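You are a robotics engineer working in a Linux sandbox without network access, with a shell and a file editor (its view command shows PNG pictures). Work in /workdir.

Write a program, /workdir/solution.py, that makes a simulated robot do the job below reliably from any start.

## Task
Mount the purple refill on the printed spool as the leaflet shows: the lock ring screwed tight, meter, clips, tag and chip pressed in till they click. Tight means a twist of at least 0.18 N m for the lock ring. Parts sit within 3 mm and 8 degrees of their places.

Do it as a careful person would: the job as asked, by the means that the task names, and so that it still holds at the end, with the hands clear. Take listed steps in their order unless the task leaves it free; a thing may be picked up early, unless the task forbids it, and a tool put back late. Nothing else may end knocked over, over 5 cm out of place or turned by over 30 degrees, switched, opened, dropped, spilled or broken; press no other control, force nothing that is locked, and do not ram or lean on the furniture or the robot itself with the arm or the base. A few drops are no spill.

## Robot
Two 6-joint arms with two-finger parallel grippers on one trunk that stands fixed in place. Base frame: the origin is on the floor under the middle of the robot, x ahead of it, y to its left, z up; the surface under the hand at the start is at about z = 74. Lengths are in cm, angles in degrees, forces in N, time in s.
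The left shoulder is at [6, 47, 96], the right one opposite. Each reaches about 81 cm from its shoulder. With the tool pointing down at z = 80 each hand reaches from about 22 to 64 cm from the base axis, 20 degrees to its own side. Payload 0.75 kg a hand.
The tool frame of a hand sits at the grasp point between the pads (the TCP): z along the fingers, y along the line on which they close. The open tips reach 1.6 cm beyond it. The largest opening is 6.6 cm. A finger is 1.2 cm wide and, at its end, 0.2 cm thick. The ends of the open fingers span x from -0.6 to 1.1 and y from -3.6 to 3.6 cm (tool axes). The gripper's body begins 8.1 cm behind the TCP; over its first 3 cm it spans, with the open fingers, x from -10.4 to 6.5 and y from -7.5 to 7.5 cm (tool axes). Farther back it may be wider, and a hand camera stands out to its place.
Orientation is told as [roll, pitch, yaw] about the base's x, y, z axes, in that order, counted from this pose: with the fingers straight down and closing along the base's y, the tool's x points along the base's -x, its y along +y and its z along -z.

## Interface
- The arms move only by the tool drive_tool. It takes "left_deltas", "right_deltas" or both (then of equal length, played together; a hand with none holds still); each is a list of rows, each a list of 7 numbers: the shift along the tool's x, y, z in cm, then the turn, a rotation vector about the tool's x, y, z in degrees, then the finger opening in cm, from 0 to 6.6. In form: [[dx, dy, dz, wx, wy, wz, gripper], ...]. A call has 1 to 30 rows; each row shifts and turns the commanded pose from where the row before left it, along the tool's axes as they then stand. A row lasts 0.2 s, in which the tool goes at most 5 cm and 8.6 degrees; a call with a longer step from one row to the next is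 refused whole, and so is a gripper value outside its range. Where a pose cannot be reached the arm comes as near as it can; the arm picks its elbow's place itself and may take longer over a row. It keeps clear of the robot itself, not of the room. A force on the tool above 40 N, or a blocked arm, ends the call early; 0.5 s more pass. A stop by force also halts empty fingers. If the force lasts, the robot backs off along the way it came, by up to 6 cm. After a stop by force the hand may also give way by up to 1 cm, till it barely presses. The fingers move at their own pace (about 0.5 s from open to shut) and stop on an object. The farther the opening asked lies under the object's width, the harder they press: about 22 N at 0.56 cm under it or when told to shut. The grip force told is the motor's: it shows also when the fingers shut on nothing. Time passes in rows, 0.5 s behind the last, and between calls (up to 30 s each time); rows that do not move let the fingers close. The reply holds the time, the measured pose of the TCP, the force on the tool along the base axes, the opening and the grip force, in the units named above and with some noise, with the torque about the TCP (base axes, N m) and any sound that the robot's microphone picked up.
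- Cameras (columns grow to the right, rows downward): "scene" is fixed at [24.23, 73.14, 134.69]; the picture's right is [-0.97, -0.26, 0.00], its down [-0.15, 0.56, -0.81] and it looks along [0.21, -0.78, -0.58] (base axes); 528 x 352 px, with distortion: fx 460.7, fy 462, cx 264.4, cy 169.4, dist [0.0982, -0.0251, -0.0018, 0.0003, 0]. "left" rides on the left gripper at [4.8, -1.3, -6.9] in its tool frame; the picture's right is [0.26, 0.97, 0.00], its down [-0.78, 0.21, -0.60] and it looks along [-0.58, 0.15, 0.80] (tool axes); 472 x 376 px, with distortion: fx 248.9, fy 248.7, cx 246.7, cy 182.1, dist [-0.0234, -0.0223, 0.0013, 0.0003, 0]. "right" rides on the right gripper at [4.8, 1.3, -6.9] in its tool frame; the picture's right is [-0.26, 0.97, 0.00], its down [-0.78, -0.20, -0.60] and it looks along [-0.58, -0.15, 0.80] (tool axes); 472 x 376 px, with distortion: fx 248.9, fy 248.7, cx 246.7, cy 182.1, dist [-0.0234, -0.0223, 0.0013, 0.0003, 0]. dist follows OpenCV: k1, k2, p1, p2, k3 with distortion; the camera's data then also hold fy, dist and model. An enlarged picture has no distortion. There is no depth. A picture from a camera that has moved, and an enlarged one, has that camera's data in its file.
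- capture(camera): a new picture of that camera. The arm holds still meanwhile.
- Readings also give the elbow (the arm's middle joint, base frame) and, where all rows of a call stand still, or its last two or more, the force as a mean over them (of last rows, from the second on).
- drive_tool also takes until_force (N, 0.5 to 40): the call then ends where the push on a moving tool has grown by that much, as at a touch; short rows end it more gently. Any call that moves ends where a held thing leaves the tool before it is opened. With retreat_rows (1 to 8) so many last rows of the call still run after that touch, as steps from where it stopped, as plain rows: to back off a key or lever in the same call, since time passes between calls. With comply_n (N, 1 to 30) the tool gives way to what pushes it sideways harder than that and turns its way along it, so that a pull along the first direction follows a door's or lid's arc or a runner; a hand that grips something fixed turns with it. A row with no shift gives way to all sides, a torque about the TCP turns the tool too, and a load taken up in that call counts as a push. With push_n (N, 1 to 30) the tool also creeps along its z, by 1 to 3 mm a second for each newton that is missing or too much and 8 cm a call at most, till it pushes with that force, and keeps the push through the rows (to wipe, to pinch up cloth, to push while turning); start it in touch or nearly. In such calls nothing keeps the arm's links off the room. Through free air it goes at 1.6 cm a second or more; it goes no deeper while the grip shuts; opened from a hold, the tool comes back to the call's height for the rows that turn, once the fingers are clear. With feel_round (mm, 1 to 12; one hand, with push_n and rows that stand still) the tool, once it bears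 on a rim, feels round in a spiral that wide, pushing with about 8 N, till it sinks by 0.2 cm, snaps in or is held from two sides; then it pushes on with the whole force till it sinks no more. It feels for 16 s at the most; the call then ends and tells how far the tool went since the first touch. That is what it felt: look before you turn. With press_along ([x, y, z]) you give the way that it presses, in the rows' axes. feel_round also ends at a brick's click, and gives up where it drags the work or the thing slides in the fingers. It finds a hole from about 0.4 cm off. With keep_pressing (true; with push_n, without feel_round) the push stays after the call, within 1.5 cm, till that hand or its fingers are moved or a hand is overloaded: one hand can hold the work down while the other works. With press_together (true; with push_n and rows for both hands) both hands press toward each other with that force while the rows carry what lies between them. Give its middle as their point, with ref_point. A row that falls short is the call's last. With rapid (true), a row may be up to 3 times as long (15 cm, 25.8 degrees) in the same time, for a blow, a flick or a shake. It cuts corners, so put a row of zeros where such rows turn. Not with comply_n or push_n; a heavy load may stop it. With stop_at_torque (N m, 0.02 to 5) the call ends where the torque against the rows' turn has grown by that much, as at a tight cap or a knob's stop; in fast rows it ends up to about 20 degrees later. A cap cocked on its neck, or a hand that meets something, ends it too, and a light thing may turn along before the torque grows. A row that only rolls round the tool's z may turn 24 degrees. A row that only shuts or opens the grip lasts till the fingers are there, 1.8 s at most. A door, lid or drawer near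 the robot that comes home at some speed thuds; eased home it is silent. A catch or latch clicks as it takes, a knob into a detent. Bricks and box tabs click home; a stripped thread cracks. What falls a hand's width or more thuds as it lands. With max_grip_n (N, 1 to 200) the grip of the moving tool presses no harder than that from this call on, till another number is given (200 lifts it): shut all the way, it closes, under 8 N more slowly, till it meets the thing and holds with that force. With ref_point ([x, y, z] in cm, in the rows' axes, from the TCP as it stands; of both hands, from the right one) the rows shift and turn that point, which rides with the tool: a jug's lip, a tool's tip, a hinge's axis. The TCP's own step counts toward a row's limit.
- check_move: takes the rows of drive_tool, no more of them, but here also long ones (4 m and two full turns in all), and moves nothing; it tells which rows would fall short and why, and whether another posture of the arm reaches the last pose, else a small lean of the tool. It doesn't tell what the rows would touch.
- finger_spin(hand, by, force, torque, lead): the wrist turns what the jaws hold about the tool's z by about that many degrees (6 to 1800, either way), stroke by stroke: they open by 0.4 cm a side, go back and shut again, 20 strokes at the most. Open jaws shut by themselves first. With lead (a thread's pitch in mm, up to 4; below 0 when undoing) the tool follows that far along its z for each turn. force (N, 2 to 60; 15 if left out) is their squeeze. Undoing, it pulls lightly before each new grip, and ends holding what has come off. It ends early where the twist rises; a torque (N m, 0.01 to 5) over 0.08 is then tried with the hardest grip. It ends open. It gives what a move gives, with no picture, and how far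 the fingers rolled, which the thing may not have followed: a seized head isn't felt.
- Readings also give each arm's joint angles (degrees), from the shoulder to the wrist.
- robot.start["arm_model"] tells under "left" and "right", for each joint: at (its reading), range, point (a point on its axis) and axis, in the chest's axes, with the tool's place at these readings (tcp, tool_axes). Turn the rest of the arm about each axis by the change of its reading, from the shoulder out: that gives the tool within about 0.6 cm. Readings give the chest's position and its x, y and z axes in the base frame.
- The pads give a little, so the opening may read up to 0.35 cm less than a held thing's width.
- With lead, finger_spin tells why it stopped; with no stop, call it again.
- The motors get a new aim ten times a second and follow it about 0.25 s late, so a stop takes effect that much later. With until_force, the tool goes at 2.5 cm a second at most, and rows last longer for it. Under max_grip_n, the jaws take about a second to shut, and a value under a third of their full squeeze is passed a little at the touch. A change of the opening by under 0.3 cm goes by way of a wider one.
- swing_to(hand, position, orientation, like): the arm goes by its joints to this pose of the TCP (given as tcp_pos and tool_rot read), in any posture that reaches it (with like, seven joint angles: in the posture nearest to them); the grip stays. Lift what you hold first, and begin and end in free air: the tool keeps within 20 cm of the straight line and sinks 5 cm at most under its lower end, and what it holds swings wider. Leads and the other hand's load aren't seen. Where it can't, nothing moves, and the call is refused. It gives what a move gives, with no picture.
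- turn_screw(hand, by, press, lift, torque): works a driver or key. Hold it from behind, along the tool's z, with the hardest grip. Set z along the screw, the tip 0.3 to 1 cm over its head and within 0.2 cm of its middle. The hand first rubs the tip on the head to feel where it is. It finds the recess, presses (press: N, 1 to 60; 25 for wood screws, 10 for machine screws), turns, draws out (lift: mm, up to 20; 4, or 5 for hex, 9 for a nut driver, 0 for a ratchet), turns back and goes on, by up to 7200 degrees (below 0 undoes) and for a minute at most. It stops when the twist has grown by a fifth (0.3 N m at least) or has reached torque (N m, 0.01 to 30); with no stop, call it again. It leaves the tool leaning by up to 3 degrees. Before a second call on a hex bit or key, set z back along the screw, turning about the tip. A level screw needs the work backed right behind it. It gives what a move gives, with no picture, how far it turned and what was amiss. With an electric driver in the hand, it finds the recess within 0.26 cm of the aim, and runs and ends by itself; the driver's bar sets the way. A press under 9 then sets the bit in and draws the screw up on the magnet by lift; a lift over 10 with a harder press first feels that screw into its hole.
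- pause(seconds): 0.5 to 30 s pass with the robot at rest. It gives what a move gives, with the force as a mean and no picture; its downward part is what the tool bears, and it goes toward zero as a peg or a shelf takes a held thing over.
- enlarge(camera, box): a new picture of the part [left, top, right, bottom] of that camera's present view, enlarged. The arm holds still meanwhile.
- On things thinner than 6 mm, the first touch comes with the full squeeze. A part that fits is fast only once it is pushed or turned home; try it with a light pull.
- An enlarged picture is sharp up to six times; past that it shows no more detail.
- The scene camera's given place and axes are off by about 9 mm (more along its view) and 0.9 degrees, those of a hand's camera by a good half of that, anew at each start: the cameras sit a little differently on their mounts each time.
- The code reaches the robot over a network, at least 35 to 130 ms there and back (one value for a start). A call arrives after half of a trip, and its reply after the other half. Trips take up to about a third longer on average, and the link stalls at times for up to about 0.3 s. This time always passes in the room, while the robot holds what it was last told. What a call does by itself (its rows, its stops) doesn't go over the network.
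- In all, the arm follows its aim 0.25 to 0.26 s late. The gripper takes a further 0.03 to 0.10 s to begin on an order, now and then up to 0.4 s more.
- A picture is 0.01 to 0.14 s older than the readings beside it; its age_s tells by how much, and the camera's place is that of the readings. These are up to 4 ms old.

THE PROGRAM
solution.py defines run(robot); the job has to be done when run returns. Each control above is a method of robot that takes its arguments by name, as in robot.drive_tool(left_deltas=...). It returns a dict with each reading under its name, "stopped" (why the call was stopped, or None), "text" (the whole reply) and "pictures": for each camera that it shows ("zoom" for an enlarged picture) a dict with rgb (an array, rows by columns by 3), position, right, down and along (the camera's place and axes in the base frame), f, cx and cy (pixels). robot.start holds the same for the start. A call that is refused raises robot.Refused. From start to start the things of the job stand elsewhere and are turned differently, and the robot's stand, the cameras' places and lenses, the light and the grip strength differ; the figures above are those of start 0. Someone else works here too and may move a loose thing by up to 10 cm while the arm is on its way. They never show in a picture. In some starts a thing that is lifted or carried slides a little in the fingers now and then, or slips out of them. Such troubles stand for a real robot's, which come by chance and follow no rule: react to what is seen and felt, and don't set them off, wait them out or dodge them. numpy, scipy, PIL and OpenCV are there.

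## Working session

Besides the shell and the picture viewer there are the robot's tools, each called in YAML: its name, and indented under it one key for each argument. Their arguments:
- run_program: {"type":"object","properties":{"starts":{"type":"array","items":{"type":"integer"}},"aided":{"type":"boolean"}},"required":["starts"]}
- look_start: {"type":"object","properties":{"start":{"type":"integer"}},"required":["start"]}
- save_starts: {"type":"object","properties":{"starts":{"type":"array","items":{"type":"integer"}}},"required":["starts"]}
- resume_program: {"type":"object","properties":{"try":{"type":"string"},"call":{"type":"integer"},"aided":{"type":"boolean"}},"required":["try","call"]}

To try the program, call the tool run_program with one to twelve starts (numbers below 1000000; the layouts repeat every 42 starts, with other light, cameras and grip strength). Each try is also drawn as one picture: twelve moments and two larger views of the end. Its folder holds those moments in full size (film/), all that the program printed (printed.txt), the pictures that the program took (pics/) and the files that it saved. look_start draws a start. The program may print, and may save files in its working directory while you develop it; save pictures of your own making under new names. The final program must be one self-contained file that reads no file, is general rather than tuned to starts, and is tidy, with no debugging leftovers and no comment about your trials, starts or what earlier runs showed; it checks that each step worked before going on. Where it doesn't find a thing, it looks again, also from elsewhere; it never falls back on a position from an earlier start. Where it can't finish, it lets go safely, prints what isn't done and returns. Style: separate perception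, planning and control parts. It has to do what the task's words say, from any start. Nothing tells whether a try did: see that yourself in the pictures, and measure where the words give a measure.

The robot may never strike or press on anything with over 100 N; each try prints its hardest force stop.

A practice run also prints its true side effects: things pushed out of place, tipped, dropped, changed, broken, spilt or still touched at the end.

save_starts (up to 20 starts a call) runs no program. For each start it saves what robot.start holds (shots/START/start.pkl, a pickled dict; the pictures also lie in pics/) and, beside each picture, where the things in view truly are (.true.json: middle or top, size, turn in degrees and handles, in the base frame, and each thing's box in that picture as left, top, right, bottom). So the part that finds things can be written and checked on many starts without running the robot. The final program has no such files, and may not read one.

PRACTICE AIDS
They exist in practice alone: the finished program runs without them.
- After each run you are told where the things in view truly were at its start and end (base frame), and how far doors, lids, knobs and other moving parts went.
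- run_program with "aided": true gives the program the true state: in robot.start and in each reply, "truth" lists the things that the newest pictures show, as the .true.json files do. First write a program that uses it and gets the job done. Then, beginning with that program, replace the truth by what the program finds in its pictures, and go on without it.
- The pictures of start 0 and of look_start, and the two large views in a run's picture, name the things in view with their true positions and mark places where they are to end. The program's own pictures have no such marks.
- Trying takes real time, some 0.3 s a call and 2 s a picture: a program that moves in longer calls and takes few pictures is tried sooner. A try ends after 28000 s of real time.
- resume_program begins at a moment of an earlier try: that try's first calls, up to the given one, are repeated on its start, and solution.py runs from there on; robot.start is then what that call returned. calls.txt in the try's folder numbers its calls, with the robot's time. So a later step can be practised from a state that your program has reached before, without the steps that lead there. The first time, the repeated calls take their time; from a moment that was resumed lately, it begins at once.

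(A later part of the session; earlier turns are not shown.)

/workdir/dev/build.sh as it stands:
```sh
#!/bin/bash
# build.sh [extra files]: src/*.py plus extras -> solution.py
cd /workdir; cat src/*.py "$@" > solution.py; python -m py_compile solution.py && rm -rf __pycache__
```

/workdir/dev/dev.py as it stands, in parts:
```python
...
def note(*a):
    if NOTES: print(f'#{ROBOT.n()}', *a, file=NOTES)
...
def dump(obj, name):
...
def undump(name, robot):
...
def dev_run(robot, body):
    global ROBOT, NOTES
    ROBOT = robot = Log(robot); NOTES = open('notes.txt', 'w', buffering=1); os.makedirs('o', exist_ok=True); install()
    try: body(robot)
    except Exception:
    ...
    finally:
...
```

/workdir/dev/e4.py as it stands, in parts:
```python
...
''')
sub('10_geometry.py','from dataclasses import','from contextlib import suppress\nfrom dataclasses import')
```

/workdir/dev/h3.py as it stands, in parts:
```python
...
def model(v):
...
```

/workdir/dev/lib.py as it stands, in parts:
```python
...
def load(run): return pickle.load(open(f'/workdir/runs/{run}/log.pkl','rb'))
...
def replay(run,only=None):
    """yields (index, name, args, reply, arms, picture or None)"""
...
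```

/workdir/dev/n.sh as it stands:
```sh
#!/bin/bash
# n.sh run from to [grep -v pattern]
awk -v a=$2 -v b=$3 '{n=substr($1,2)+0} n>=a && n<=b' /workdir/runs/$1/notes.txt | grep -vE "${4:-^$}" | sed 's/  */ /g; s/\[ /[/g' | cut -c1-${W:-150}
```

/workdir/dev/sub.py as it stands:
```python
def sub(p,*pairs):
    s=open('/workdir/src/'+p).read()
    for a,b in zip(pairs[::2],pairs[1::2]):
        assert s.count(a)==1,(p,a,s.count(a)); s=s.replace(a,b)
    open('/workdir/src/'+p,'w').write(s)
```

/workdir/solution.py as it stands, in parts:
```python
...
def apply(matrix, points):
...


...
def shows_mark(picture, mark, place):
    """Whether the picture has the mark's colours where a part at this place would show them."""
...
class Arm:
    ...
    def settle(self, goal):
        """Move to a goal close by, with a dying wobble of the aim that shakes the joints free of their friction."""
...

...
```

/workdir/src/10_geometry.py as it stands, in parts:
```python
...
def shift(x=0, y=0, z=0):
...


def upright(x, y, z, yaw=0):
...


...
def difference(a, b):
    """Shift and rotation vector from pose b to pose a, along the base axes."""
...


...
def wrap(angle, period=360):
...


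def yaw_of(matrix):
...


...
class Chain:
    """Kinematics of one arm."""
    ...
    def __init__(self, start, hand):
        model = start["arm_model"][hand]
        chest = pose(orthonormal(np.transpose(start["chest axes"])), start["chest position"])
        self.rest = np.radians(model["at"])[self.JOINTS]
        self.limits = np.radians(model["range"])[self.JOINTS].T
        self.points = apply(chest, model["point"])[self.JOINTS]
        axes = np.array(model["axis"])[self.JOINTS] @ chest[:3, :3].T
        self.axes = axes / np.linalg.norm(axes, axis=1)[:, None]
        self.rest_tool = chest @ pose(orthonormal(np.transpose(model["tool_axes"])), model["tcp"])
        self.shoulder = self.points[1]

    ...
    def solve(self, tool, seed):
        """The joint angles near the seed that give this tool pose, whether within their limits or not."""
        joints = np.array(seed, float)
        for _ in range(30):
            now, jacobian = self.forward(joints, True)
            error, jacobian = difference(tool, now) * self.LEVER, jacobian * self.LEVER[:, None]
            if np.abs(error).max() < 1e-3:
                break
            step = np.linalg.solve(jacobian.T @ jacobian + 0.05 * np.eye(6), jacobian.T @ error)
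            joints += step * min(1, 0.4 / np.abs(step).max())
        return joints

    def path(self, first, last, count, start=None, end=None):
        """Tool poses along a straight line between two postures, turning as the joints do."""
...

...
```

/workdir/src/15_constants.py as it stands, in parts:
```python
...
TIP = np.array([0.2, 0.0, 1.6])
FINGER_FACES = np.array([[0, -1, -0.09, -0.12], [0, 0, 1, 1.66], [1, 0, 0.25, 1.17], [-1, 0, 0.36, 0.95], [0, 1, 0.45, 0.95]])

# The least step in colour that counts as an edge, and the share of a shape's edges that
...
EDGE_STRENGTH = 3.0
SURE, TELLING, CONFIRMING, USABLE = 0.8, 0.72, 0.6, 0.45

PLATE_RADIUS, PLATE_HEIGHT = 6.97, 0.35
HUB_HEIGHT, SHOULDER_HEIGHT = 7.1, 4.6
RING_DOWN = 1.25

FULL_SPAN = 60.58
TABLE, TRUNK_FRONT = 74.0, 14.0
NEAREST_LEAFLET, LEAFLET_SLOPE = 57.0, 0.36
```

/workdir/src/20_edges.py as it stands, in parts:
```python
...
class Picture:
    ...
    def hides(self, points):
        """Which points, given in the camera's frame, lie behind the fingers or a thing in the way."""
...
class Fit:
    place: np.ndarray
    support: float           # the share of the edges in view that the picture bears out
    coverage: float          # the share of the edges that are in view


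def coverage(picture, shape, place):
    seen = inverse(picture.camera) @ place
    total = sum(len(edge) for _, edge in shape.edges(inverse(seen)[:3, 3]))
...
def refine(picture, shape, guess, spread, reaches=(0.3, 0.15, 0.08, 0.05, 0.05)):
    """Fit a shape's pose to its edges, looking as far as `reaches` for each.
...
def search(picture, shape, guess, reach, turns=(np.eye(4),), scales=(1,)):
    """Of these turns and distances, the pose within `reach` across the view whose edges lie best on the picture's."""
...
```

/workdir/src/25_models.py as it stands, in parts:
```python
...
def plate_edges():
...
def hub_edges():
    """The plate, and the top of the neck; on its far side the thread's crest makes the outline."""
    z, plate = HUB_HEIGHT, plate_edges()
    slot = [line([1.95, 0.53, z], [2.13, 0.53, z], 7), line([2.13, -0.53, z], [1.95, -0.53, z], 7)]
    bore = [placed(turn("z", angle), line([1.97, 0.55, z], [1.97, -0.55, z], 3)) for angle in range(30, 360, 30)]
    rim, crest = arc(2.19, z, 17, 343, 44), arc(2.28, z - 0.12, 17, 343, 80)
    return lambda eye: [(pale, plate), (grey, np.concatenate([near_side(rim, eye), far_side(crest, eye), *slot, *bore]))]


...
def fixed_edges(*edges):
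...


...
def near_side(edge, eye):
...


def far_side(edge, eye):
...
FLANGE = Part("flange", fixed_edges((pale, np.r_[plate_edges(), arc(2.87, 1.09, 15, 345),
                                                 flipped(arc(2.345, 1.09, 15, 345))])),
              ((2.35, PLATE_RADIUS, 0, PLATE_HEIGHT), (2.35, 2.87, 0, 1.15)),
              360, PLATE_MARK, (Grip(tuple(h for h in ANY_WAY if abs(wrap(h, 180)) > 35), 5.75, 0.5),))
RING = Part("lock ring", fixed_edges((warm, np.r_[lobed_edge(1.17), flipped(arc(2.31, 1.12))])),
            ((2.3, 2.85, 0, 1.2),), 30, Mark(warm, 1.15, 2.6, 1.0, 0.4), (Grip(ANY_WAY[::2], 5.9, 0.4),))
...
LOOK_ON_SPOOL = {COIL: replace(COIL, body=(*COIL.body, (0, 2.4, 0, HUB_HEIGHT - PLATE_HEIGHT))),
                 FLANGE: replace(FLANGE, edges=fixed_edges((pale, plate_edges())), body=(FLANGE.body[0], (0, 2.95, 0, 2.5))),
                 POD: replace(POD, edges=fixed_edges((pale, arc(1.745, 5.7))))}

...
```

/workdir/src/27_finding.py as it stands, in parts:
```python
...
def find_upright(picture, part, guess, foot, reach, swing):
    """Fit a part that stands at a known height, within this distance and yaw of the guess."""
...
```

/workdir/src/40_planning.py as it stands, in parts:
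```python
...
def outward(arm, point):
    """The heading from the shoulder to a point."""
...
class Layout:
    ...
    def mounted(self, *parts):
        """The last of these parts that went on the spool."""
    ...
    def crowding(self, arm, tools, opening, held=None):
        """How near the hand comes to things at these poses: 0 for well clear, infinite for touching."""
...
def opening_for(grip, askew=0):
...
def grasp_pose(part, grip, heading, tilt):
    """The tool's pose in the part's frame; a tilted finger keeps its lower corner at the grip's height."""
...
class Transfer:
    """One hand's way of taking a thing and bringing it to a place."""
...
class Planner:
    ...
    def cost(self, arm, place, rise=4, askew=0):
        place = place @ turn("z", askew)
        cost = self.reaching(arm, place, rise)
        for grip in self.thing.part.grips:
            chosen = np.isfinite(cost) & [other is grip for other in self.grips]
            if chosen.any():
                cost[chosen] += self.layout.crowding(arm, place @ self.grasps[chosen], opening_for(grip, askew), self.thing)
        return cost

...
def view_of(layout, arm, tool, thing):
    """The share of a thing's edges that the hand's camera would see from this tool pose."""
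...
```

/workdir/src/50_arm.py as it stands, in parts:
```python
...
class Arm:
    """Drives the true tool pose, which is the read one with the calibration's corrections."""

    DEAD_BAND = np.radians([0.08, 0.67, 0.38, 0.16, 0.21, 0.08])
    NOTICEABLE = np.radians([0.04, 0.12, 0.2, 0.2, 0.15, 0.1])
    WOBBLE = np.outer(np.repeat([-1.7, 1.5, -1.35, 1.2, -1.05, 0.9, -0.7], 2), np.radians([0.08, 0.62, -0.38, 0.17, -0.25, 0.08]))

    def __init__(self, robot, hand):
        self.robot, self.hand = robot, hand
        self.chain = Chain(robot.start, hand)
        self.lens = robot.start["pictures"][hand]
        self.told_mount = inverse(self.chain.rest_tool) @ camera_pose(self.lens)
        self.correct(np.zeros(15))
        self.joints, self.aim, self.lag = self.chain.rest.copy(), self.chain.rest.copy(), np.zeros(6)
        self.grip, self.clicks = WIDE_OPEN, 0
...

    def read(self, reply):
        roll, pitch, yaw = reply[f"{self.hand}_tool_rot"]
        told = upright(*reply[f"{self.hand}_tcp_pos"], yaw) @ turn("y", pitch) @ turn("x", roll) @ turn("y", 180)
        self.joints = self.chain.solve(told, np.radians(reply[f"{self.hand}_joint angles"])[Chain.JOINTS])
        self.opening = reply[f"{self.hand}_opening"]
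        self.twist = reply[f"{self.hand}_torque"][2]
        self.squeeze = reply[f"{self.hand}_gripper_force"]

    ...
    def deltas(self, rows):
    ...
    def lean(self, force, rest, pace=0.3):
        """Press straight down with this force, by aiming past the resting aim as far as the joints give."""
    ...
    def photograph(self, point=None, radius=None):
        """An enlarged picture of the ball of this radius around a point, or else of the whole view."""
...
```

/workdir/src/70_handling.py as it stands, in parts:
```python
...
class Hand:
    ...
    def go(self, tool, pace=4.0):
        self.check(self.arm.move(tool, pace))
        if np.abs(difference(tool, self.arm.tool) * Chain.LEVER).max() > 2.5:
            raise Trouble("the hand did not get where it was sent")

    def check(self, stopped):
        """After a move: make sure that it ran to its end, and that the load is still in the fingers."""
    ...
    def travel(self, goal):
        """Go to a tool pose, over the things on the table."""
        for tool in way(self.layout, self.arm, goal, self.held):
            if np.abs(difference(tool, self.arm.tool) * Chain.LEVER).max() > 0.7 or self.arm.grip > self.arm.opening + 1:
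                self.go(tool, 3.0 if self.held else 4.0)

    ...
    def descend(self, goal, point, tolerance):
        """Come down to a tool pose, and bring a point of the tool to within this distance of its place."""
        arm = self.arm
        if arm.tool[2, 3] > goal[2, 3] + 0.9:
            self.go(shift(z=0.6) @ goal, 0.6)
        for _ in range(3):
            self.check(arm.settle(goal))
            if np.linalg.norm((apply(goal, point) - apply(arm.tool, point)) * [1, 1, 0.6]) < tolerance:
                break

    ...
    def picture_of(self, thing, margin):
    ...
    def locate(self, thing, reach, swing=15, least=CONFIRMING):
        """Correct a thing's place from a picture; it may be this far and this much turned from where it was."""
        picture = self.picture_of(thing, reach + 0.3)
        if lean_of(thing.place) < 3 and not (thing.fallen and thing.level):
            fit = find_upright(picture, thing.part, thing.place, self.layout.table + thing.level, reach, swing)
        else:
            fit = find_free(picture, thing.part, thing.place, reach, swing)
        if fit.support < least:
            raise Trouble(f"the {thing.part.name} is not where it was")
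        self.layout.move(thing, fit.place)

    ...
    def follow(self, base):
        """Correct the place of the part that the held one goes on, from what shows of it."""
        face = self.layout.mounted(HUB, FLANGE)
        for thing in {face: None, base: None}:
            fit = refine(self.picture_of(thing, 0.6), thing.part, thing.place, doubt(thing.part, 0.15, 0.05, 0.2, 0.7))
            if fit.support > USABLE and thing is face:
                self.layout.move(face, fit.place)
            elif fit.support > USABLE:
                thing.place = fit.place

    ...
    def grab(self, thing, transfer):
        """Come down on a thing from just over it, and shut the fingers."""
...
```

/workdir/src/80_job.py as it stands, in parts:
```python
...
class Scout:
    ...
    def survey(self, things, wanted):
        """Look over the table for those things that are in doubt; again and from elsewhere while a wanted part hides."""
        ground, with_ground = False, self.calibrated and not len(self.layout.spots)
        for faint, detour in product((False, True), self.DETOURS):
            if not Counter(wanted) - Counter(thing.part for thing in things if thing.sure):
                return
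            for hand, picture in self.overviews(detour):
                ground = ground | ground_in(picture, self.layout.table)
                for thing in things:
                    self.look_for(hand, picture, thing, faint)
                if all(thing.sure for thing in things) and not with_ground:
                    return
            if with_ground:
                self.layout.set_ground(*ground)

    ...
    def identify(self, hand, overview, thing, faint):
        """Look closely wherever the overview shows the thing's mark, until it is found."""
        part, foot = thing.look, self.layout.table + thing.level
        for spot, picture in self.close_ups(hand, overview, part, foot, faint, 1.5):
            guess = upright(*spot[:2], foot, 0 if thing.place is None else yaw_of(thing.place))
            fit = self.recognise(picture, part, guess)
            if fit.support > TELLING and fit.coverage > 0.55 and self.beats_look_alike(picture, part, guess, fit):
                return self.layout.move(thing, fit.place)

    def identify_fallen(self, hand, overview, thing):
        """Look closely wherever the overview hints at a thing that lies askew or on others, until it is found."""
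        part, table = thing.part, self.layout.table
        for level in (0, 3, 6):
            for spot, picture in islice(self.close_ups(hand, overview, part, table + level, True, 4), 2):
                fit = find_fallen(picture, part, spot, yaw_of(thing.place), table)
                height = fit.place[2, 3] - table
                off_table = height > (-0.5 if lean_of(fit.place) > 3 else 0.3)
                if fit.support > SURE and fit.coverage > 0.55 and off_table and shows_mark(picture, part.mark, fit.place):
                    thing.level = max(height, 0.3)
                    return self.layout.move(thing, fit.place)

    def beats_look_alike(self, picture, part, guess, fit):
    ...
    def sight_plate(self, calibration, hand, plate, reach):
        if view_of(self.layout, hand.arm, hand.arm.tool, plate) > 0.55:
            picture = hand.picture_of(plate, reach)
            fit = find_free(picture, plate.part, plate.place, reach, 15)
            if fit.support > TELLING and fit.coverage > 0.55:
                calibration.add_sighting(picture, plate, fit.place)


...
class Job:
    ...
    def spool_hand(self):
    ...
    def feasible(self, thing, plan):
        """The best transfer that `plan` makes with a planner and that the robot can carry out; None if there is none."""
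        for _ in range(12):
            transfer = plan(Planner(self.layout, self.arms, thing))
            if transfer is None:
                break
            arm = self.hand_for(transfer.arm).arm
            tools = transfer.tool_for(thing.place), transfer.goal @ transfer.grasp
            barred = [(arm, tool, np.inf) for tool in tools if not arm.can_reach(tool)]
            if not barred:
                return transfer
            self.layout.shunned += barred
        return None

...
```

View /workdir/runs/042_start66/film.png

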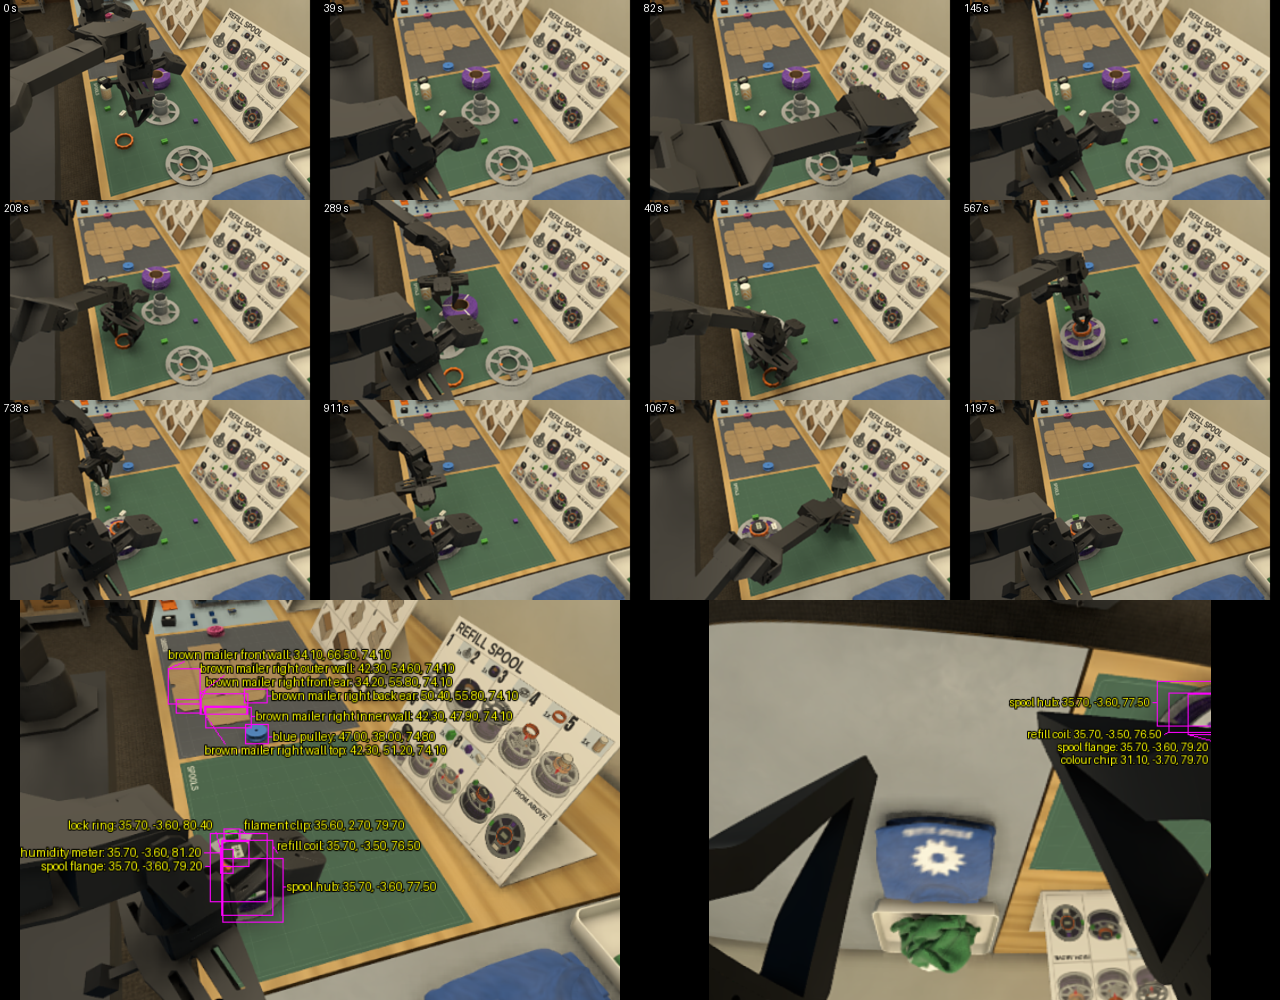

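```bash
cd /workdir/dev; python - <<'EOF'
import pickle
L=pickle.load(open('/workdir/runs/042_start66/log.pkl','rb'))
for t in L[834][2]['truth']:
    if 'clip' in t['name'] or 'flange' in t['name']: print(t['name'],t['centre'],t['yaw'])
import glob,re,numpy as np
S=[]
for f in glob.glob('/workdir/runs/04[02]_*/notes.txt')+glob.glob('/workdir/runs/035_*/notes.txt'):
    for l in open(f):
        m=re.search(r'locate flange s([\d.]+) c([\d.]+)',l)
        if m and float(m[2])<0.25: S.append((float(m[1]),float(m[2]),f.split('/')[-2],l.split()[0]))
S.sort(); print(len(S)); print(S[:16])
EOF
cat mont.py | head -20; ls /workdir/runs/042_start66/o | grep -E "^05(7[45])|^064[0-3]"
```

```text
spool flange [35.7, -3.6, 79.2] 91.0
filament clip [35.9, -9.9, 79.7] 92.0
filament clip [35.6, 2.7, 79.7] -88.0
71
[(0.44, 0.13, '042_start66', '#575'), (0.62, 0.11, '042_start66', '#640'), (0.63, 0.21, '040_start58', '#717'), (0.65, 0.15, '042_start48', '#514'), (0.67, 0.15, '042_start59', '#551'), (0.67, 0.2, '040_start58', '#682'), (0.68, 0.2, '040_start58', '#648'), (0.69, 0.19, '040_start58', '#699'), (0.69, 0.2, '040_start58', '#665'), (0.7, 0.11, '042_start65', '#468'), (0.7, 0.17, '040_start58', '#560'), (0.73, 0.12, '035_start44', '#452'), (0.76, 0.13, '042_start67', '#457'), (0.79, 0.12, '035_start51', '#484'), (0.8, 0.11, '040_start57', '#447'), (0.82, 0.13, '035_start50', '#498')]
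import sys,cv2,numpy as np
def mont(files,out,cols=2,scale=1.0,rot=False,label=True):
    ims=[cv2.imread(f) if isinstance(f,str) else f for f in files]
    if rot: ims=[i[::-1,::-1].copy() for i in ims]
    ims=[cv2.resize(i,None,fx=scale,fy=scale,interpolation=cv2.INTER_CUBIC if scale>1 else cv2.INTER_AREA) for i in ims]
    h=max(i.shape[0] for i in ims); w=max(i.shape[1] for i in ims)
    rows=(len(ims)+cols-1)//cols
    M=np.zeros((rows*h,cols*w,3),np.uint8)
    for k,i in enumerate(ims):
        if label and isinstance(files[k],str): cv2.putText(i,files[k].split('/')[-1][:-4] if label is True else files[k],(3,12),0,0.4,(0,255,255),1)
        M[k//cols*h:k//cols*h+i.shape[0],k%cols*w:k%cols*w+i.shape[1]]=i
    cv2.imwrite(out,M)
if __name__=='__main__':
    mont(sys.argv[4:],sys.argv[1],int(sys.argv[2]),float(sys.argv[3]))
0574_check_hold_clip.jpg
0575_locate_flange.jpg
0640_locate_flange.jpg
0642_check_hold_clip.jpg
0643_follow_flange.jpg
```

```bash
cd /workdir/dev; python mont.py /tmp/m.png 2 1.0 ../runs/042_start66/o/0575_locate_flange.jpg ../runs/042_start66/o/0640_locate_flange.jpg; dev=1; ./n.sh 042_start66 575 576; ./n.sh 042_start66 640 646
```

```text
#575 locate flange s0.44 c0.13 (35.54 -3.70 78.57 y91.1 l0.1) T[-0.16 -0.30 -0.03 y-1 tilt0]
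#575 PRINT Trouble with the clip: the flange is not where it was.
#575 put_down rest
#640 locate flange s0.62 c0.11 (35.52 -3.82 78.55 y91.2 l0.1) T[-0.18 -0.42 -0.05 y-1 tilt0]
#641 descend [0.04 -0.01 0.31]
#642 check_hold clip s0.98 c0.83 (35.42 2.45 80.46 y-88.7 l0.5) [0. -0. -0.01 -0.05 0.06 0.1 ] T[-0.27 -0.44 -0.04 y-1 tilt1] open 1.95
#643 follow flange s0.76 c0.12 (35.47 -3.86 78.55 y91.2 l0.1) [-0.05 -0.03 -0. 0.02 0.01 -0. ] T[-0.23 -0.46 -0.05 y-1 tilt0]
#646 descend [0.06 0.1 -0. ]
```

View /tmp/m.png

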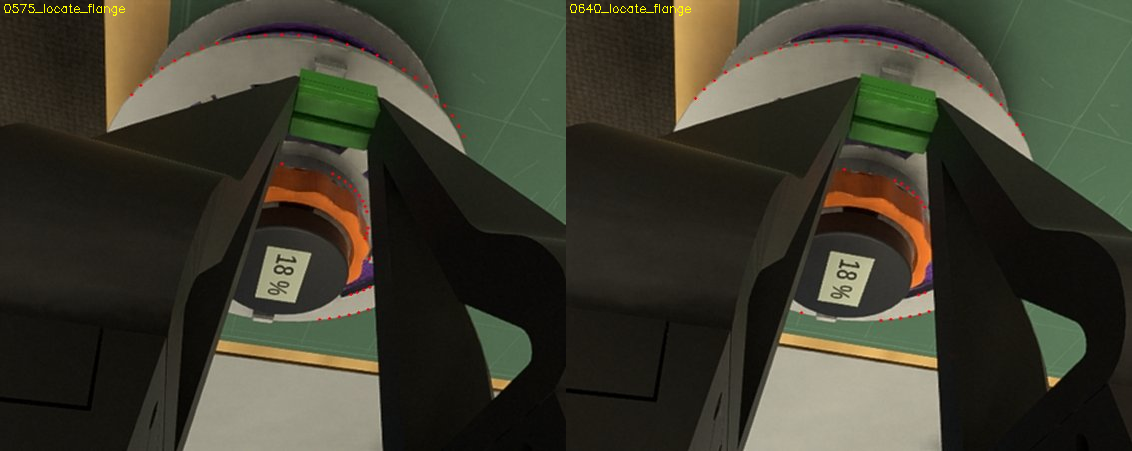

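```bash
cd /workdir/dev; cat lib.py; grep -l "replay" *.py | head; ls ../runs/042_start66/pics | head -4; ls ../runs/042_start66/pics | wc -l
```

```text
import glob,sys
exec(''.join(open(f).read() for f in sorted(glob.glob('/workdir/src/*.py')))+open('/workdir/dev/dev.py').read())
from mont import mont
def load(run): return pickle.load(open(f'/workdir/runs/{run}/log.pkl','rb'))
class Fake:
    def __init__(s,start): s.start=start
def replay(run,only=None):
    """yields (index, name, args, reply, arms, picture or None)"""
    L=load(run); rb=Fake(L[0][2]); arms={h:Arm(rb,h) for h in HANDS}; last=L[0][2]
    pngs=sorted(glob.glob(f'/workdir/runs/{run}/pics/*_zoom.png'),key=lambda f:int(os.path.basename(f).split('_')[0])); zooms=[i for i,e in enumerate(L) if e[0]=='enlarge']
    assert len(pngs)==len(zooms),(len(pngs),len(zooms))
    for i,(n,k,r) in enumerate(L):
        p=None
        if 'left_tcp_pos' in r: last=r
        if only is not None and i not in only: continue
        for a in arms.values(): a.read(last)
        if 'corrections' in r:
            for a,c in zip(arms.values(),r['corrections']): a.correct(c)
        if n=='enlarge':
            d=dict(r['pictures']['zoom'])
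            f=pngs[zooms.index(i)]
            d['rgb']=cv2.imread(f)[...,::-1] if os.path.exists(f) else cv2.imdecode(d['rgb'],1)
            import copy; p=Picture(d,copy.copy(arms.get(k['camera'])))
        yield i,n,k,r,arms,p
c1.py
c3.py
h1.py
h3.py
h4.py
i1.py
j1.py
k1.py
k4.py
k5.py
000_left.json
000_left.png
000_right.json
000_right.png
514
```

```bash
cd /workdir/dev; cat > l1.py <<'EOF'
from lib import *
out=[]
for run in sorted(os.path.basename(d) for d in glob.glob('/workdir/runs/04[02]_*')):
    R=pickle.load(open(f'/workdir/runs/{run}/rec.pkl','rb'))
    sel={}
    last=None
    for r in R:
        if r[2]=='flange' and r[1] in('locate','follow') and r[9][2,3]>77:
            if r[11]>0.45: last=r[9]
            elif r[0] not in sel: sel[r[0]]=(r,last)
    for i,n,k,rep,arms,p in replay(run,set(sel)):
        r,last=sel[i]; p.in_the_way=r[6]
        T=[t for t in rep['truth'] if t['name']=='spool flange']
        held=len([1 for f,b in r[6]]) 
        row=[]
        for shape in (FLANGE,LOOK_ON_SPOOL[FLANGE]):
            f=find_upright(p,shape,last,last[2,3],0.8,0) if r[1]=='locate' else refine(p,shape,r[3],r[4])
            row+=[f.support,f.coverage,*(f.place[:3,3]-last[:3,3])]
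        out.append((run,i,r[1],row))
pickle.dump(out,open('/tmp/l1.pkl','wb'))
for who in('locate','follow'):
  for lo,hi in((0,.16),(.16,.26),(.26,1)):
    A=np.array([o[3] for o in out if o[2]==who and lo<=o[3][1]<hi])
    if len(A): print(who,lo,len(A),'sup',np.percentile(A[:,0],[0,10,50]),np.percentile(A[:,5],[0,10,50]),'rms',np.sqrt((A[:,2:5]**2).mean(0)),np.sqrt((A[:,7:10]**2).mean(0)),'dxy',np.percentile(np.hypot(A[:,2]-A[:,7],A[:,3]-A[:,8]),[50,90,100]))
EOF
time python l1.py
```

```text
locate 0 15 sup [0.45 0.65 0.84] [0.73 0.89 0.97] rms [0.22 0.25 0.07] [0.22 0.24 0.07] dxy [0.   0.01 0.15]
locate 0.16 44 sup [0.61 0.69 0.98] [0.61 0.7  0.98] rms [0.33 0.18 0.06] [0.33 0.18 0.06] dxy [0. 0. 0.]
locate 0.26 75 sup [0.32 0.8  0.9 ] [0.76 0.84 0.97] rms [0.13 0.07 0.06] [0.16 0.06 0.05] dxy [0.   0.   0.31]
follow 0 24 sup [0.65 0.68 0.77] [0.75 0.79 0.94] rms [0.24 0.26 0.07] [0.24 0.26 0.07] dxy [0. 0. 0.]
follow 0.16 46 sup [0.62 0.85 0.96] [0.71 0.91 0.99] rms [0.29 0.15 0.04] [0.29 0.15 0.04] dxy [0. 0. 0.]
follow 0.26 75 sup [0.73 0.86 0.95] [0.88 0.92 0.98] rms [0.06 0.04 0.04] [0.06 0.04 0.04] dxy [0.   0.   0.01]
real	0m21.325s
user	0m36.881s
sys	0m0.270s
```

```bash
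cd /workdir/dev; python - <<'EOF'
import pickle,numpy as np
np.set_printoptions(precision=2,suppress=True)
for o in pickle.load(open('/tmp/l1.pkl','rb')):
    r=np.array(o[3])
    if np.hypot(r[2]-r[7],r[3]-r[8])>0.05 or r[5]<r[0]-0.02: print(o[:3],r)
EOF
grep -n "\.look\b" ../src/*.py
```

```text
('040_start64', 454, 'locate') [ 1.    0.11 -0.12 -0.09 -0.02  0.98  0.16 -0.12 -0.09 -0.02]
('042_start66', 640, 'locate') [ 0.45  0.12  0.05  0.15  0.02  0.97  0.13 -0.03  0.02 -0.01]
('042_start67', 502, 'locate') [ 0.32  0.5   1.01 -0.44  0.15  0.82  0.63  1.23 -0.23  0.04]
../src/70_handling.py:123:        fit = refine(picture, thing.look, seat, doubt(thing.part, 0.2, 0.3, 2, 4))
../src/80_job.py:75:        part, foot = thing.look, self.layout.table + thing.level
```

```bash
cd /workdir/dev; python - <<'EOF'
from sub import sub
sub('70_handling.py',
'find_upright(picture, thing.part, thing.place, self.layout.table + thing.level, reach, swing)',
'find_upright(picture, thing.look, thing.place, self.layout.table + thing.level, reach, swing)',
'refine(self.picture_of(thing, 0.6), thing.part, thing.place,','refine(self.picture_of(thing, 0.6), thing.look, thing.place,')
EOF
./n.sh 042_start66 728 741; ./n.sh 042_start85 80 104 'identify'|cut -c1-140; python - <<'EOF'
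import pickle
L=pickle.load(open('/workdir/runs/042_start66/log.pkl','rb'))
for i in range(734,741):
    r=L[i][2]; print(i,L[i][0],r.get('right_tcp_pos'),r.get('right_opening'),r.get('right_gripper_force'),r.get('right_ft_force'))
EOF
```

```text
#728 take chip right final=False w=1.4 askew=-28 from (61.59 -3.67 76.22 y83.0 l39.0) to (48.00 -15.61 76.22 y90.0 l39.0) t=1046
#732 locate chip s1.00 c1.00 (62.04 -3.30 73.97 y-6.7 l0.1) T[-0.16 -0.80 -0.03 y-1 tilt0]
#734 locate chip s1.00 c1.00 (62.09 -3.32 73.95 y-6.6 l0.1) T[-0.11 -0.82 -0.05 y-1 tilt0]
#738 descend [0.34 0.17 0.55]
#740 PRINT Trouble with the chip: the fingers did not get hold of the chip.
#740 survey 
#84 take chip left final=False w=1.4 askew=0 from (40.12 16.98 76.25 y-52.4 l0.0) to (36.17 26.90 76.25 y-30.0 l0.0) t=90
#87 locate chip s0.86 c1.00 (40.17 16.94 74.16 y37.8 l0.2) T[0.37 0.44 0.16 y1 tilt0]
#89 locate chip s0.00 c0.92 (39.53 16.52 74.05 y30.8 l0.0) T[-9.67 0.52 0.05 y-3 tilt0]
#89 PRINT Trouble with the hub: the chip is not where it was.
#89 survey 
734 enlarge None None None None
735 drive_tool [61.27, -2.32, 77.07] 4.1 0.0 [-2.5, -2.0, 1.3]
736 drive_tool [61.67, -2.47, 76.65] 4.1 0.1 [2.6, 2.7, -1.0]
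737 drive_tool [61.31, -2.62, 76.31] 4.1 0.0 [-2.6, -1.2, -0.7]
738 drive_tool [61.78, -2.26, 77.22] 4.1 0.0 [3.4, 2.7, -0.3]
739 drive_tool [61.81, -2.27, 77.36] 0.0 16.7 [-1.5, -0.7, 0.6]
740 drive_tool [61.83, -2.25, 77.37] 4.1 0.0 [1.8, 1.6, 0.0]
```

```bash
cd /workdir/dev; python - <<'EOF'
import glob,re,numpy as np
E=[]
for f in sorted(glob.glob('/workdir/runs/04[02]_*/notes.txt')+glob.glob('/workdir/runs/035_*/notes.txt')):
    ls=open(f).read().split('\n')
    for k,l in enumerate(ls):
        m=re.search(r'descend \[(.*)\]',l)
        if m:
            nxt=ls[k+1]
            kind='grab' if 'grab' in nxt or 'get hold' in nxt or ' lean 4 ' in nxt else 'lower' if ('lower' in nxt or 'snap' in nxt) else None
            e=np.array(m[1].split(),float)
            if kind: E.append((np.linalg.norm(e*[1,1,.6]),kind,f.split('/')[-2],l.split()[0],e.tolist(),nxt.split()[1:6]))
for kind in('grab','lower'):
    A=sorted([e for e in E if e[1]==kind],key=lambda e:-e[0]); print(kind,len(A),np.percentile([a[0] for a in A],[50,90,99]).round(2))
    for a in A[:5]: print('  ',round(a[0],2),*a[2:])
EOF
grep -h "Trouble" ../runs/04[02]_*/notes.txt ../runs/035_*/notes.txt | sed 's/#[0-9]* PRINT //' | sort | uniq -c | sort -rn; grep -c "press_in False" ../runs/04[02]_*/notes.txt | grep -v ":0"; grep -c "slide_on False" ../runs/04[02]_*/notes.txt | grep -v ":0"
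```

```text
grab 486 [0.11 0.17 0.35]
   0.55 035_start46 #466 [0.38, -0.07, 0.66] ['PRINT', 'Trouble', 'with', 'the', 'meter:']
   0.5 042_start66 #738 [0.34, 0.17, 0.55] ['PRINT', 'Trouble', 'with', 'the', 'chip:']
   0.49 035_start49 #168 [0.31, -0.2, 0.53] ['grab', 'opening', '4.37/4.45']
   0.46 035_start47 #403 [0.02, 0.04, -0.77] ['grab', 'opening', '3.55/3.70']
   0.44 035_start49 #195 [0.19, -0.22, 0.54] ['grab', 'opening', '3.08/3.10']
lower 254 [0.08 0.17 0.28]
   0.36 040_start61 #300 [0.1, -0.3, 0.3] ['lower', '0.70', '->', '0.94', '[-0.03']
   0.29 040_start60 #552 [0.16, -0.11, 0.35] ['lower', '0.00', '->', '0.10', '[']
   0.28 035_start51 #422 [-0.18, -0.16, -0.25] ['!!', 'drive_tool', "['heard:", "snap']"]
   0.28 035_start50 #538 [0.01, 0.21, -0.3] ['!!', 'drive_tool', "['heard:", "snap']"]
   0.28 042_start68 #582 [-0.05, 0.23, -0.24] ['!!', 'drive_tool', "['heard:", "snap']"]
      4 Trouble with the meter: the meter is not where it was.
      3 Trouble with the hub: the hub is not where it was.
      3 Trouble with the flange: the flange is not where it was.
      2 Trouble with the meter: there is no way to move the meter.
      2 Trouble with the meter: the meter slipped out of the fingers.
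      2 Trouble with the flange: the flange slipped out of the fingers.
      2 Trouble with the clip: the clip is not where it was.
      1 Trouble with the tag: the tag is not where it was.
      1 Trouble with the meter: the fingers did not get hold of the meter.
      1 Trouble with the hub: the hub slipped out of the fingers.
      1 Trouble with the hub: the chip is not where it was.
      1 Trouble with the flange: the hub is not where it was.
      1 Trouble with the coil: the coil slipped out of the fingers.
      1 Trouble with the clip: the flange is not where it was.
      1 Trouble with the chip: the fingers did not get hold of the chip.
      1 Trouble with the chip: the chip does not go on.
../runs/040_start58/notes.txt:6
../runs/040_start63/notes.txt:1
```

```bash
cd /workdir/dev; python - <<'EOF'
from sub import sub
sub('70_handling.py',
'''        """Come down to a tool pose, and bring a point of the tool to within this distance of its place."""''',
'''        """Come down to a tool pose, and bring a point of the tool to within about this distance of its place."""''',
'''        for _ in range(3):
            self.check(arm.settle(goal))
            if np.linalg.norm((apply(goal, point) - apply(arm.tool, point)) * [1, 1, 0.6]) < tolerance:''',
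'''        for leeway in (1, 1.1, 1.35, 1.7, 2):
            self.check(arm.settle(goal))
            if np.linalg.norm((apply(goal, point) - apply(arm.tool, point)) * [1, 1, 0.6]) < leeway * tolerance:''')
EOF
cd /workdir; dev/build.sh; awk 'length>120{print FILENAME": "FNR": "length}' src/*.py; python - <<'EOF'
import ast,re,collections
src=open('/workdir/solution.py').read(); t=ast.parse(src)
names=collections.Counter(re.findall(r'[A-Za-z_]\w*',src))
defs=set()
for n in ast.walk(t):
    if isinstance(n,(ast.FunctionDef,ast.ClassDef)): defs.add(n.name)
    elif isinstance(n,ast.Name) and isinstance(n.ctx,ast.Store): defs.add(n.id)
    elif isinstance(n,ast.Attribute) and isinstance(n.ctx,ast.Store): defs.add(n.attr)
    elif isinstance(n,ast.alias): defs.add(n.asname or n.name)
    elif isinstance(n,ast.arg): defs.add(n.arg)
print('single use',[d for d in defs if names[d]<2])
loads={n.attr for n in ast.walk(t) if isinstance(n,ast.Attribute) and isinstance(n.ctx,ast.Load)}
print('attr never read',{n.attr for n in ast.walk(t) if isinstance(n,ast.Attribute) and isinstance(n.ctx,ast.Store)}-loads)
for f in ast.walk(t):
    if isinstance(f,ast.FunctionDef):
        L={n.id for n in ast.walk(f) if isinstance(n,ast.Name) and isinstance(n.ctx,ast.Load)}
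        S={n.id for n in ast.walk(f) if isinstance(n,ast.Name) and isinstance(n.ctx,ast.Store)}|{a.arg for a in f.args.args}
        u=S-L-{'_','self'}
        if u: print(f.name,u)
EOF
```

```text
src/15_constants.py: 10: 126
src/25_models.py: 61: 121
src/25_models.py: 163: 125
src/40_planning.py: 220: 124
src/50_arm.py: 17: 130
src/70_handling.py: 50: 121
src/80_job.py: 44: 121
src/80_job.py: 90: 122
src/80_job.py: 242: 121
single use []
attr never read {'limits'}
```

```bash
cd /workdir/dev; python - <<'EOF'
from sub import sub
sub('10_geometry.py','''        self.limits = np.radians(model["range"])[self.JOINTS].T\n''','',
 '"""The joint angles near the seed that give this tool pose, whether within their limits or not."""','"""The joint angles near the seed that give this tool pose; their ranges are not heeded."""')
sub('15_constants.py','''FINGER_FACES = np.array([[0, -1, -0.09, -0.12], [0, 0, 1, 1.66], [1, 0, 0.25, 1.17], [-1, 0, 0.36, 0.95], [0, 1, 0.45, 0.95]])''',
'''FINGER_FACES = np.array([[0, -1, -0.09, -0.12], [0, 0, 1, 1.66], [1, 0, 0.25, 1.17],
                         [-1, 0, 0.36, 0.95], [0, 1, 0.45, 0.95]])''')
sub('25_models.py','''    return lambda eye: [(pale, plate), (grey, np.concatenate([near_side(rim, eye), far_side(crest, eye), *slot, *bore]))]''',
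'''    inside = np.concatenate(slot + bore)
    return lambda eye: [(pale, plate), (grey, np.r_[near_side(rim, eye), far_side(crest, eye), inside])]''',
'''                 FLANGE: replace(FLANGE, edges=fixed_edges((pale, plate_edges())), body=(FLANGE.body[0], (0, 2.95, 0, 2.5))),''',
'''                 FLANGE: replace(FLANGE, edges=fixed_edges((pale, plate_edges())),
                                 body=(FLANGE.body[0], (0, 2.95, 0, 2.5))),''')
sub('40_planning.py','''                cost[chosen] += self.layout.crowding(arm, place @ self.grasps[chosen], opening_for(grip, askew), self.thing)''',
'''                tools = place @ self.grasps[chosen]
                cost[chosen] += self.layout.crowding(arm, tools, opening_for(grip, askew), self.thing)''')
sub('50_arm.py','''    WOBBLE = np.outer(np.repeat([-1.7, 1.5, -1.35, 1.2, -1.05, 0.9, -0.7], 2), np.radians([0.08, 0.62, -0.38, 0.17, -0.25, 0.08]))''',
'''    WOBBLE = np.outer(np.repeat([-1.7, 1.5, -1.35, 1.2, -1.05, 0.9, -0.7], 2),
                      np.radians([0.08, 0.62, -0.38, 0.17, -0.25, 0.08]))''',
'''    DEAD_BAND = np.radians(''','''    # For each joint: how far friction holds it behind its aim, and the least step that is worth taking.
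    DEAD_BAND = np.radians(''')
sub('70_handling.py','''        if np.abs(difference(tool, self.arm.tool) * Chain.LEVER).max() > 2.5:''','''        if self.arm.short_of(tool) > 2.5:''',
'''            if np.abs(difference(tool, self.arm.tool) * Chain.LEVER).max() > 0.7 or self.arm.grip > self.arm.opening + 1:''',
'''            if self.arm.short_of(tool) > 0.7 or self.arm.grip > self.arm.opening + 1:''')
sub('50_arm.py','''    def read(self, reply):''','''    def short_of(self, tool):
        """How far the hand is from a tool pose; a turn counts as the way that it takes the wrist."""
        return np.abs(difference(tool, self.tool) * Chain.LEVER).max()

    def read(self, reply):''')
sub('80_job.py','''"""Look over the table for those things that are in doubt; again and from elsewhere while a wanted part hides."""''',
'''"""Look over the table for the things in doubt; again and from elsewhere while a wanted part hides."""''',
'''                if fit.support > SURE and fit.coverage > 0.55 and off_table and shows_mark(picture, part.mark, fit.place):''',
'''                if fit.is_clear(SURE) and off_table and shows_mark(picture, part.mark, fit.place):''',
'''            if fit.support > TELLING and fit.coverage > 0.55 and self.beats_look_alike(picture, part, guess, fit):''',
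'''            if fit.is_clear(TELLING) and self.beats_look_alike(picture, part, guess, fit):''',
'''            if fit.support > TELLING and fit.coverage > 0.55:
                calibration''','''            if fit.is_clear(TELLING):
                calibration''',
'''if view_of(self.layout, hand.arm, hand.arm.tool, plate) > 0.55:''','''if view_of(self.layout, hand.arm, hand.arm.tool, plate) > IN_VIEW:''',
'''"""The best transfer that `plan` makes with a planner and that the robot can carry out; None if there is none."""''',
'''"""The best transfer that `plan` makes with a planner and that the robot can carry out, or None."""''')
sub('20_edges.py','''    coverage: float          # the share of the edges that are in view
''','''    coverage: float          # the share of the edges that are in view

    def is_clear(self, least_support):
        return self.support > least_support and self.coverage > IN_VIEW
''')
sub('15_constants.py','''SURE, TELLING, CONFIRMING, USABLE = 0.8, 0.72, 0.6, 0.45
''','''SURE, TELLING, CONFIRMING, USABLE = 0.8, 0.72, 0.6, 0.45
# The share of a shape's edges that has to be in view to tell a part.
IN_VIEW = 0.55
''','''FULL_SPAN = 60.58
TABLE, TRUNK_FRONT = 74.0, 14.0
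NEAREST_LEAFLET, LEAFLET_SLOPE = 57.0, 0.36''','''# From shoulder to wrist with the arm stretched.
FULL_SPAN = 60.58
# The table's height, and what bounds the hands before and behind; the leaflet leans back.
TABLE, TRUNK_FRONT = 74.0, 14.0
NEAREST_LEAFLET, LEAFLET_SLOPE = 57.0, 0.36''',
'''RING_DOWN = 1.25''','''# How far over the flange's foot the lock ring stands when it is screwed down.
RING_DOWN = 1.25''')
EOF
cd /workdir; dev/build.sh; awk 'length>120{print FILENAME": "FNR": "length}' src/*.py; cat src/15_constants.py; grep -n "limits" src/*.py; grep -n -i "start\b\|trial\|run \|debug" solution.py | grep -v "def \|start, \|start\[" | head -20
```

```text
# ======================================================================
# The hand and the parts, measured in their own frames. A part's origin is
# the middle of its foot; the spool's x axis points through key and slot.
# ======================================================================

WIDE_OPEN = 6.6
TIP = np.array([0.2, 0.0, 1.6])
FINGER_FACES = np.array([[0, -1, -0.09, -0.12], [0, 0, 1, 1.66], [1, 0, 0.25, 1.17],
                         [-1, 0, 0.36, 0.95], [0, 1, 0.45, 0.95]])

# The least step in colour that counts as an edge, and the share of a shape's edges that
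# a picture has to bear out to tell a part, to confirm that it is there, and to correct its pose.
EDGE_STRENGTH = 3.0
SURE, TELLING, CONFIRMING, USABLE = 0.8, 0.72, 0.6, 0.45
# The share of a shape's edges that has to be in view to tell a part.
IN_VIEW = 0.55

PLATE_RADIUS, PLATE_HEIGHT = 6.97, 0.35
HUB_HEIGHT, SHOULDER_HEIGHT = 7.1, 4.6
# How far over the flange's foot the lock ring stands when it is screwed down.
RING_DOWN = 1.25

# From shoulder to wrist with the arm stretched.
FULL_SPAN = 60.58
# The table's height, and what bounds the hands before and behind; the leaflet leans back.
TABLE, TRUNK_FRONT = 74.0, 14.0
NEAREST_LEAFLET, LEAFLET_SLOPE = 57.0, 0.36
318:    return np.c_[start + share * (end - start), np.tile((end - start) / np.linalg.norm(end - start), (count, 1))]
322:    angle = np.radians(start + (np.arange(count) + 0.5) * (end - start) / count)
429:    start = inverse(camera) @ guess
1194:        points = np.r_[points, apply(inverse(start) @ held.place, foot)]
1248:        self.read(robot.start)
1579:        start = self.off_seat(base, pose_on_base)[1]
```

```bash
cd /workdir/dev; python - <<'EOF'
import glob,re,numpy as np
for f in sorted(glob.glob('/workdir/runs/04[02]_*/notes.txt')):
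    ls=open(f).read().split('\n'); on=False; T=[]
    for l in ls:
        if 'STEP screwing' in l: on=True
        if 'Done: screwing' in l: on=False
        m=re.search(r'lean (\d+) J6 (\S+) Tz (\S+)',l)
        if on and m: T.append((int(m[1]),int(m[2]),float(m[3])))
    tz=np.array([t[2] for t in T])
    print(f.split('/')[-2],'free-turn median %.2f'%np.median(tz[:len(tz)//2]),'last',T[-5:])
EOF
```

```text
040_start52 free-turn median 0.02 last [(4, 85, 0.04), (4, 56, 0.16), (8, 41, 0.22), (12, 27, 0.35), (16, 12, 0.37)]
040_start53 free-turn median 0.03 last [(4, 154, -0.02), (4, 125, 0.16), (8, 111, 0.29), (12, 96, 0.33), (16, 82, 0.37)]
040_start55 free-turn median 0.03 last [(8, 103, 0.25), (12, 89, 0.31), (16, 73, 0.3), (20, 59, 0.44), (20, 44, 0.35)]
040_start56 free-turn median 0.03 last [(4, -5, 0.2), (8, -20, 0.21), (12, -35, 0.28), (16, -49, 0.36), (16, -64, 0.41)]
040_start57 free-turn median 0.02 last [(12, 88, 0.3), (16, 74, 0.36), (16, 59, 0.29), (20, 44, 0.42), (20, 28, 0.35)]
040_start58 free-turn median 0.03 last [(4, 108, 0.18), (8, 93, 0.24), (12, 79, 0.26), (16, 65, 0.38), (16, 49, 0.33)]
040_start60 free-turn median 0.03 last [(4, -94, 0.15), (8, -80, 0.16), (12, -65, 0.27), (16, -51, 0.34), (20, -36, 0.5)]
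040_start61 free-turn median 0.04 last [(8, 2, 0.19), (12, -12, 0.26), (16, -27, 0.27), (20, -41, 0.33), (24, -56, 0.38)]
040_start63 free-turn median 0.03 last [(4, -93, 0.18), (8, -78, 0.13), (12, -64, 0.31), (16, -50, 0.39), (16, -35, 0.37)]
040_start64 free-turn median 0.04 last [(8, 21, 0.16), (12, 6, 0.31), (16, -8, 0.32), (20, -23, 0.35), (24, -38, 0.44)]
042_start42 free-turn median 0.02 last [(4, 36, 0.15), (8, 21, 0.13), (12, 7, 0.27), (16, -8, 0.35), (20, -22, 0.42)]
042_start48 free-turn median 0.03 last [(8, 85, 0.2), (12, 70, 0.33), (16, 54, 0.18), (20, 41, 0.39), (20, 26, 0.46)]
042_start54 free-turn median 0.03 last [(4, -41, 0.03), (4, -12, 0.15), (8, 3, 0.16), (12, 17, 0.34), (16, 32, 0.33)]
042_start59 free-turn median 0.04 last [(12, -54, 0.18), (16, -68, 0.29), (20, -82, 0.32), (24, -98, 0.33), (24, -113, 0.37)]
042_start62 free-turn median 0.02 last [(4, 127, 0.13), (8, 113, 0.15), (12, 99, 0.32), (16, 84, 0.39), (16, 69, 0.35)]
042_start65 free-turn median 0.03 last [(12, -69, 0.24), (16, -83, 0.38), (16, -99, 0.29), (20, -113, 0.37), (20, -129, 0.34)]
042_start66 free-turn median 0.03 last [(4, -123, 0.09), (4, -94, 0.19), (8, -80, 0.31), (12, -65, 0.35), (16, -50, 0.38)]
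042_start67 free-turn median 0.04 last [(4, 58, 0.15), (8, 43, 0.17), (12, 29, 0.3), (16, 15, 0.41), (16, 0, 0.35)]
042_start68 free-turn median 0.04 last [(4, -22, 0.14), (8, -37, 0.09), (8, -67, 0.13), (12, -81, 0.34), (16, -95, 0.39)]
042_start85 free-turn median 0.03 last [(16, 19, 0.43), (16, 3, 0.31), (20, -12, 0.32), (24, -26, 0.35), (24, -41, 0.39)]
```

```bash
cd /workdir; ls dev | tr '\n' ' '; grep -l -i "undo\|loosen" dev/*.py
```

```text
all.py build.sh c1.py c2.py c3.py cfg.py dev.py drop.py drop2.py drop3.py e2.py e3.py e4.py e5.py explib.py f1.py f2.py f3.py f4.py f5.py h1.py h2.py h3.py h4.py h5.py h6.py i1.py j1.py j2.py j3.py k1.py k2.py k3.py k4.py k5.py l1.py lib.py look1.py m1.py m2.py m3.py m4.py m5.py m6.py m7.py miss1.py mk.sh mont.py n.sh n1.py oldfe.py p1.py p2.py p2.sh res1.py s1.py sub.py sv.py t.py t1.py t10.py t11.py t12.py t13.py t14.py t15.py t16.py t17.py t18.py t19.py t2.py t20.py t21.py t22.py t3.py t4.py t5.py t6.py t7.py t8.py t9.py t_tmp.py truths.py vis0.py x1.py x10.py x11.py x2.py x3.py x4.py x5.py x6.py x7.py x8.py x9.py 
```

```bash
cd /workdir/dev; grep "STEP the pod" ../runs/042_start54/notes.txt; cat > undo1.py <<'EOF'
def run(robot):
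    def body(robot):
        global JOB, BASE
        BASE = CALL; JOB = J = undump(f'/workdir/runs/042_start54/st_{CALL}.pkl', robot)
        hand = J.spool_hand(); arm = hand.arm; ring = J.layout.mounted(RING); grip = RING.grips[0]
        def rel():
            arm.photograph(ring.middle, 9)
            T = {t['name']: t for t in ROBOT.seen}
            return {n: T[n]['yaw'] for n in ('lock ring', 'spool flange', 'spool hub') if n in T}
        ring.place = upright(*ring.place[:3, 3], yaw_of(ring.place))
        heading = round(wrap(outward(arm, ring.middle) - 100 - yaw_of(ring.place)) / 30) * 30
        hand.grab(ring, Transfer(arm, grip, grasp_pose(RING, grip, heading, 0) @ shift(x=TIP[0]), ring.place))
        cw = -np.sign(arm.chain.axes[5, 2]); rest = arm.aim.copy()
        note('U start', rel())
        for push in (2, 2, 2, 2, 6, 6, 6, 10, 10, 10, 14, 14, 14, 18, 18, 18, 22, 22, 22, 22, 22, 22):
            rest[5] -= cw * np.radians(3 if push > 2 else 2)
            arm.lean(push, rest, 3.0)
            tz = np.mean([ROBOT.drive_tool(**arm.deltas([np.zeros(6)] * 2))[arm.hand + '_torque'][2] for _ in range(3)])
            note('U', push, 'Tz %.2f' % tz, rel())
    dev_run(robot, body)
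EOF
N=$(grep "STEP the pod" ../runs/042_start54/notes.txt | cut -d' ' -f1 | tr -d '#'); echo "CALL = $N" >> undo1.py; cd ..; dev/build.sh dev/dev.py dev/undo1.py; echo $N
```

```text
#463 STEP the pod t=612
463
```

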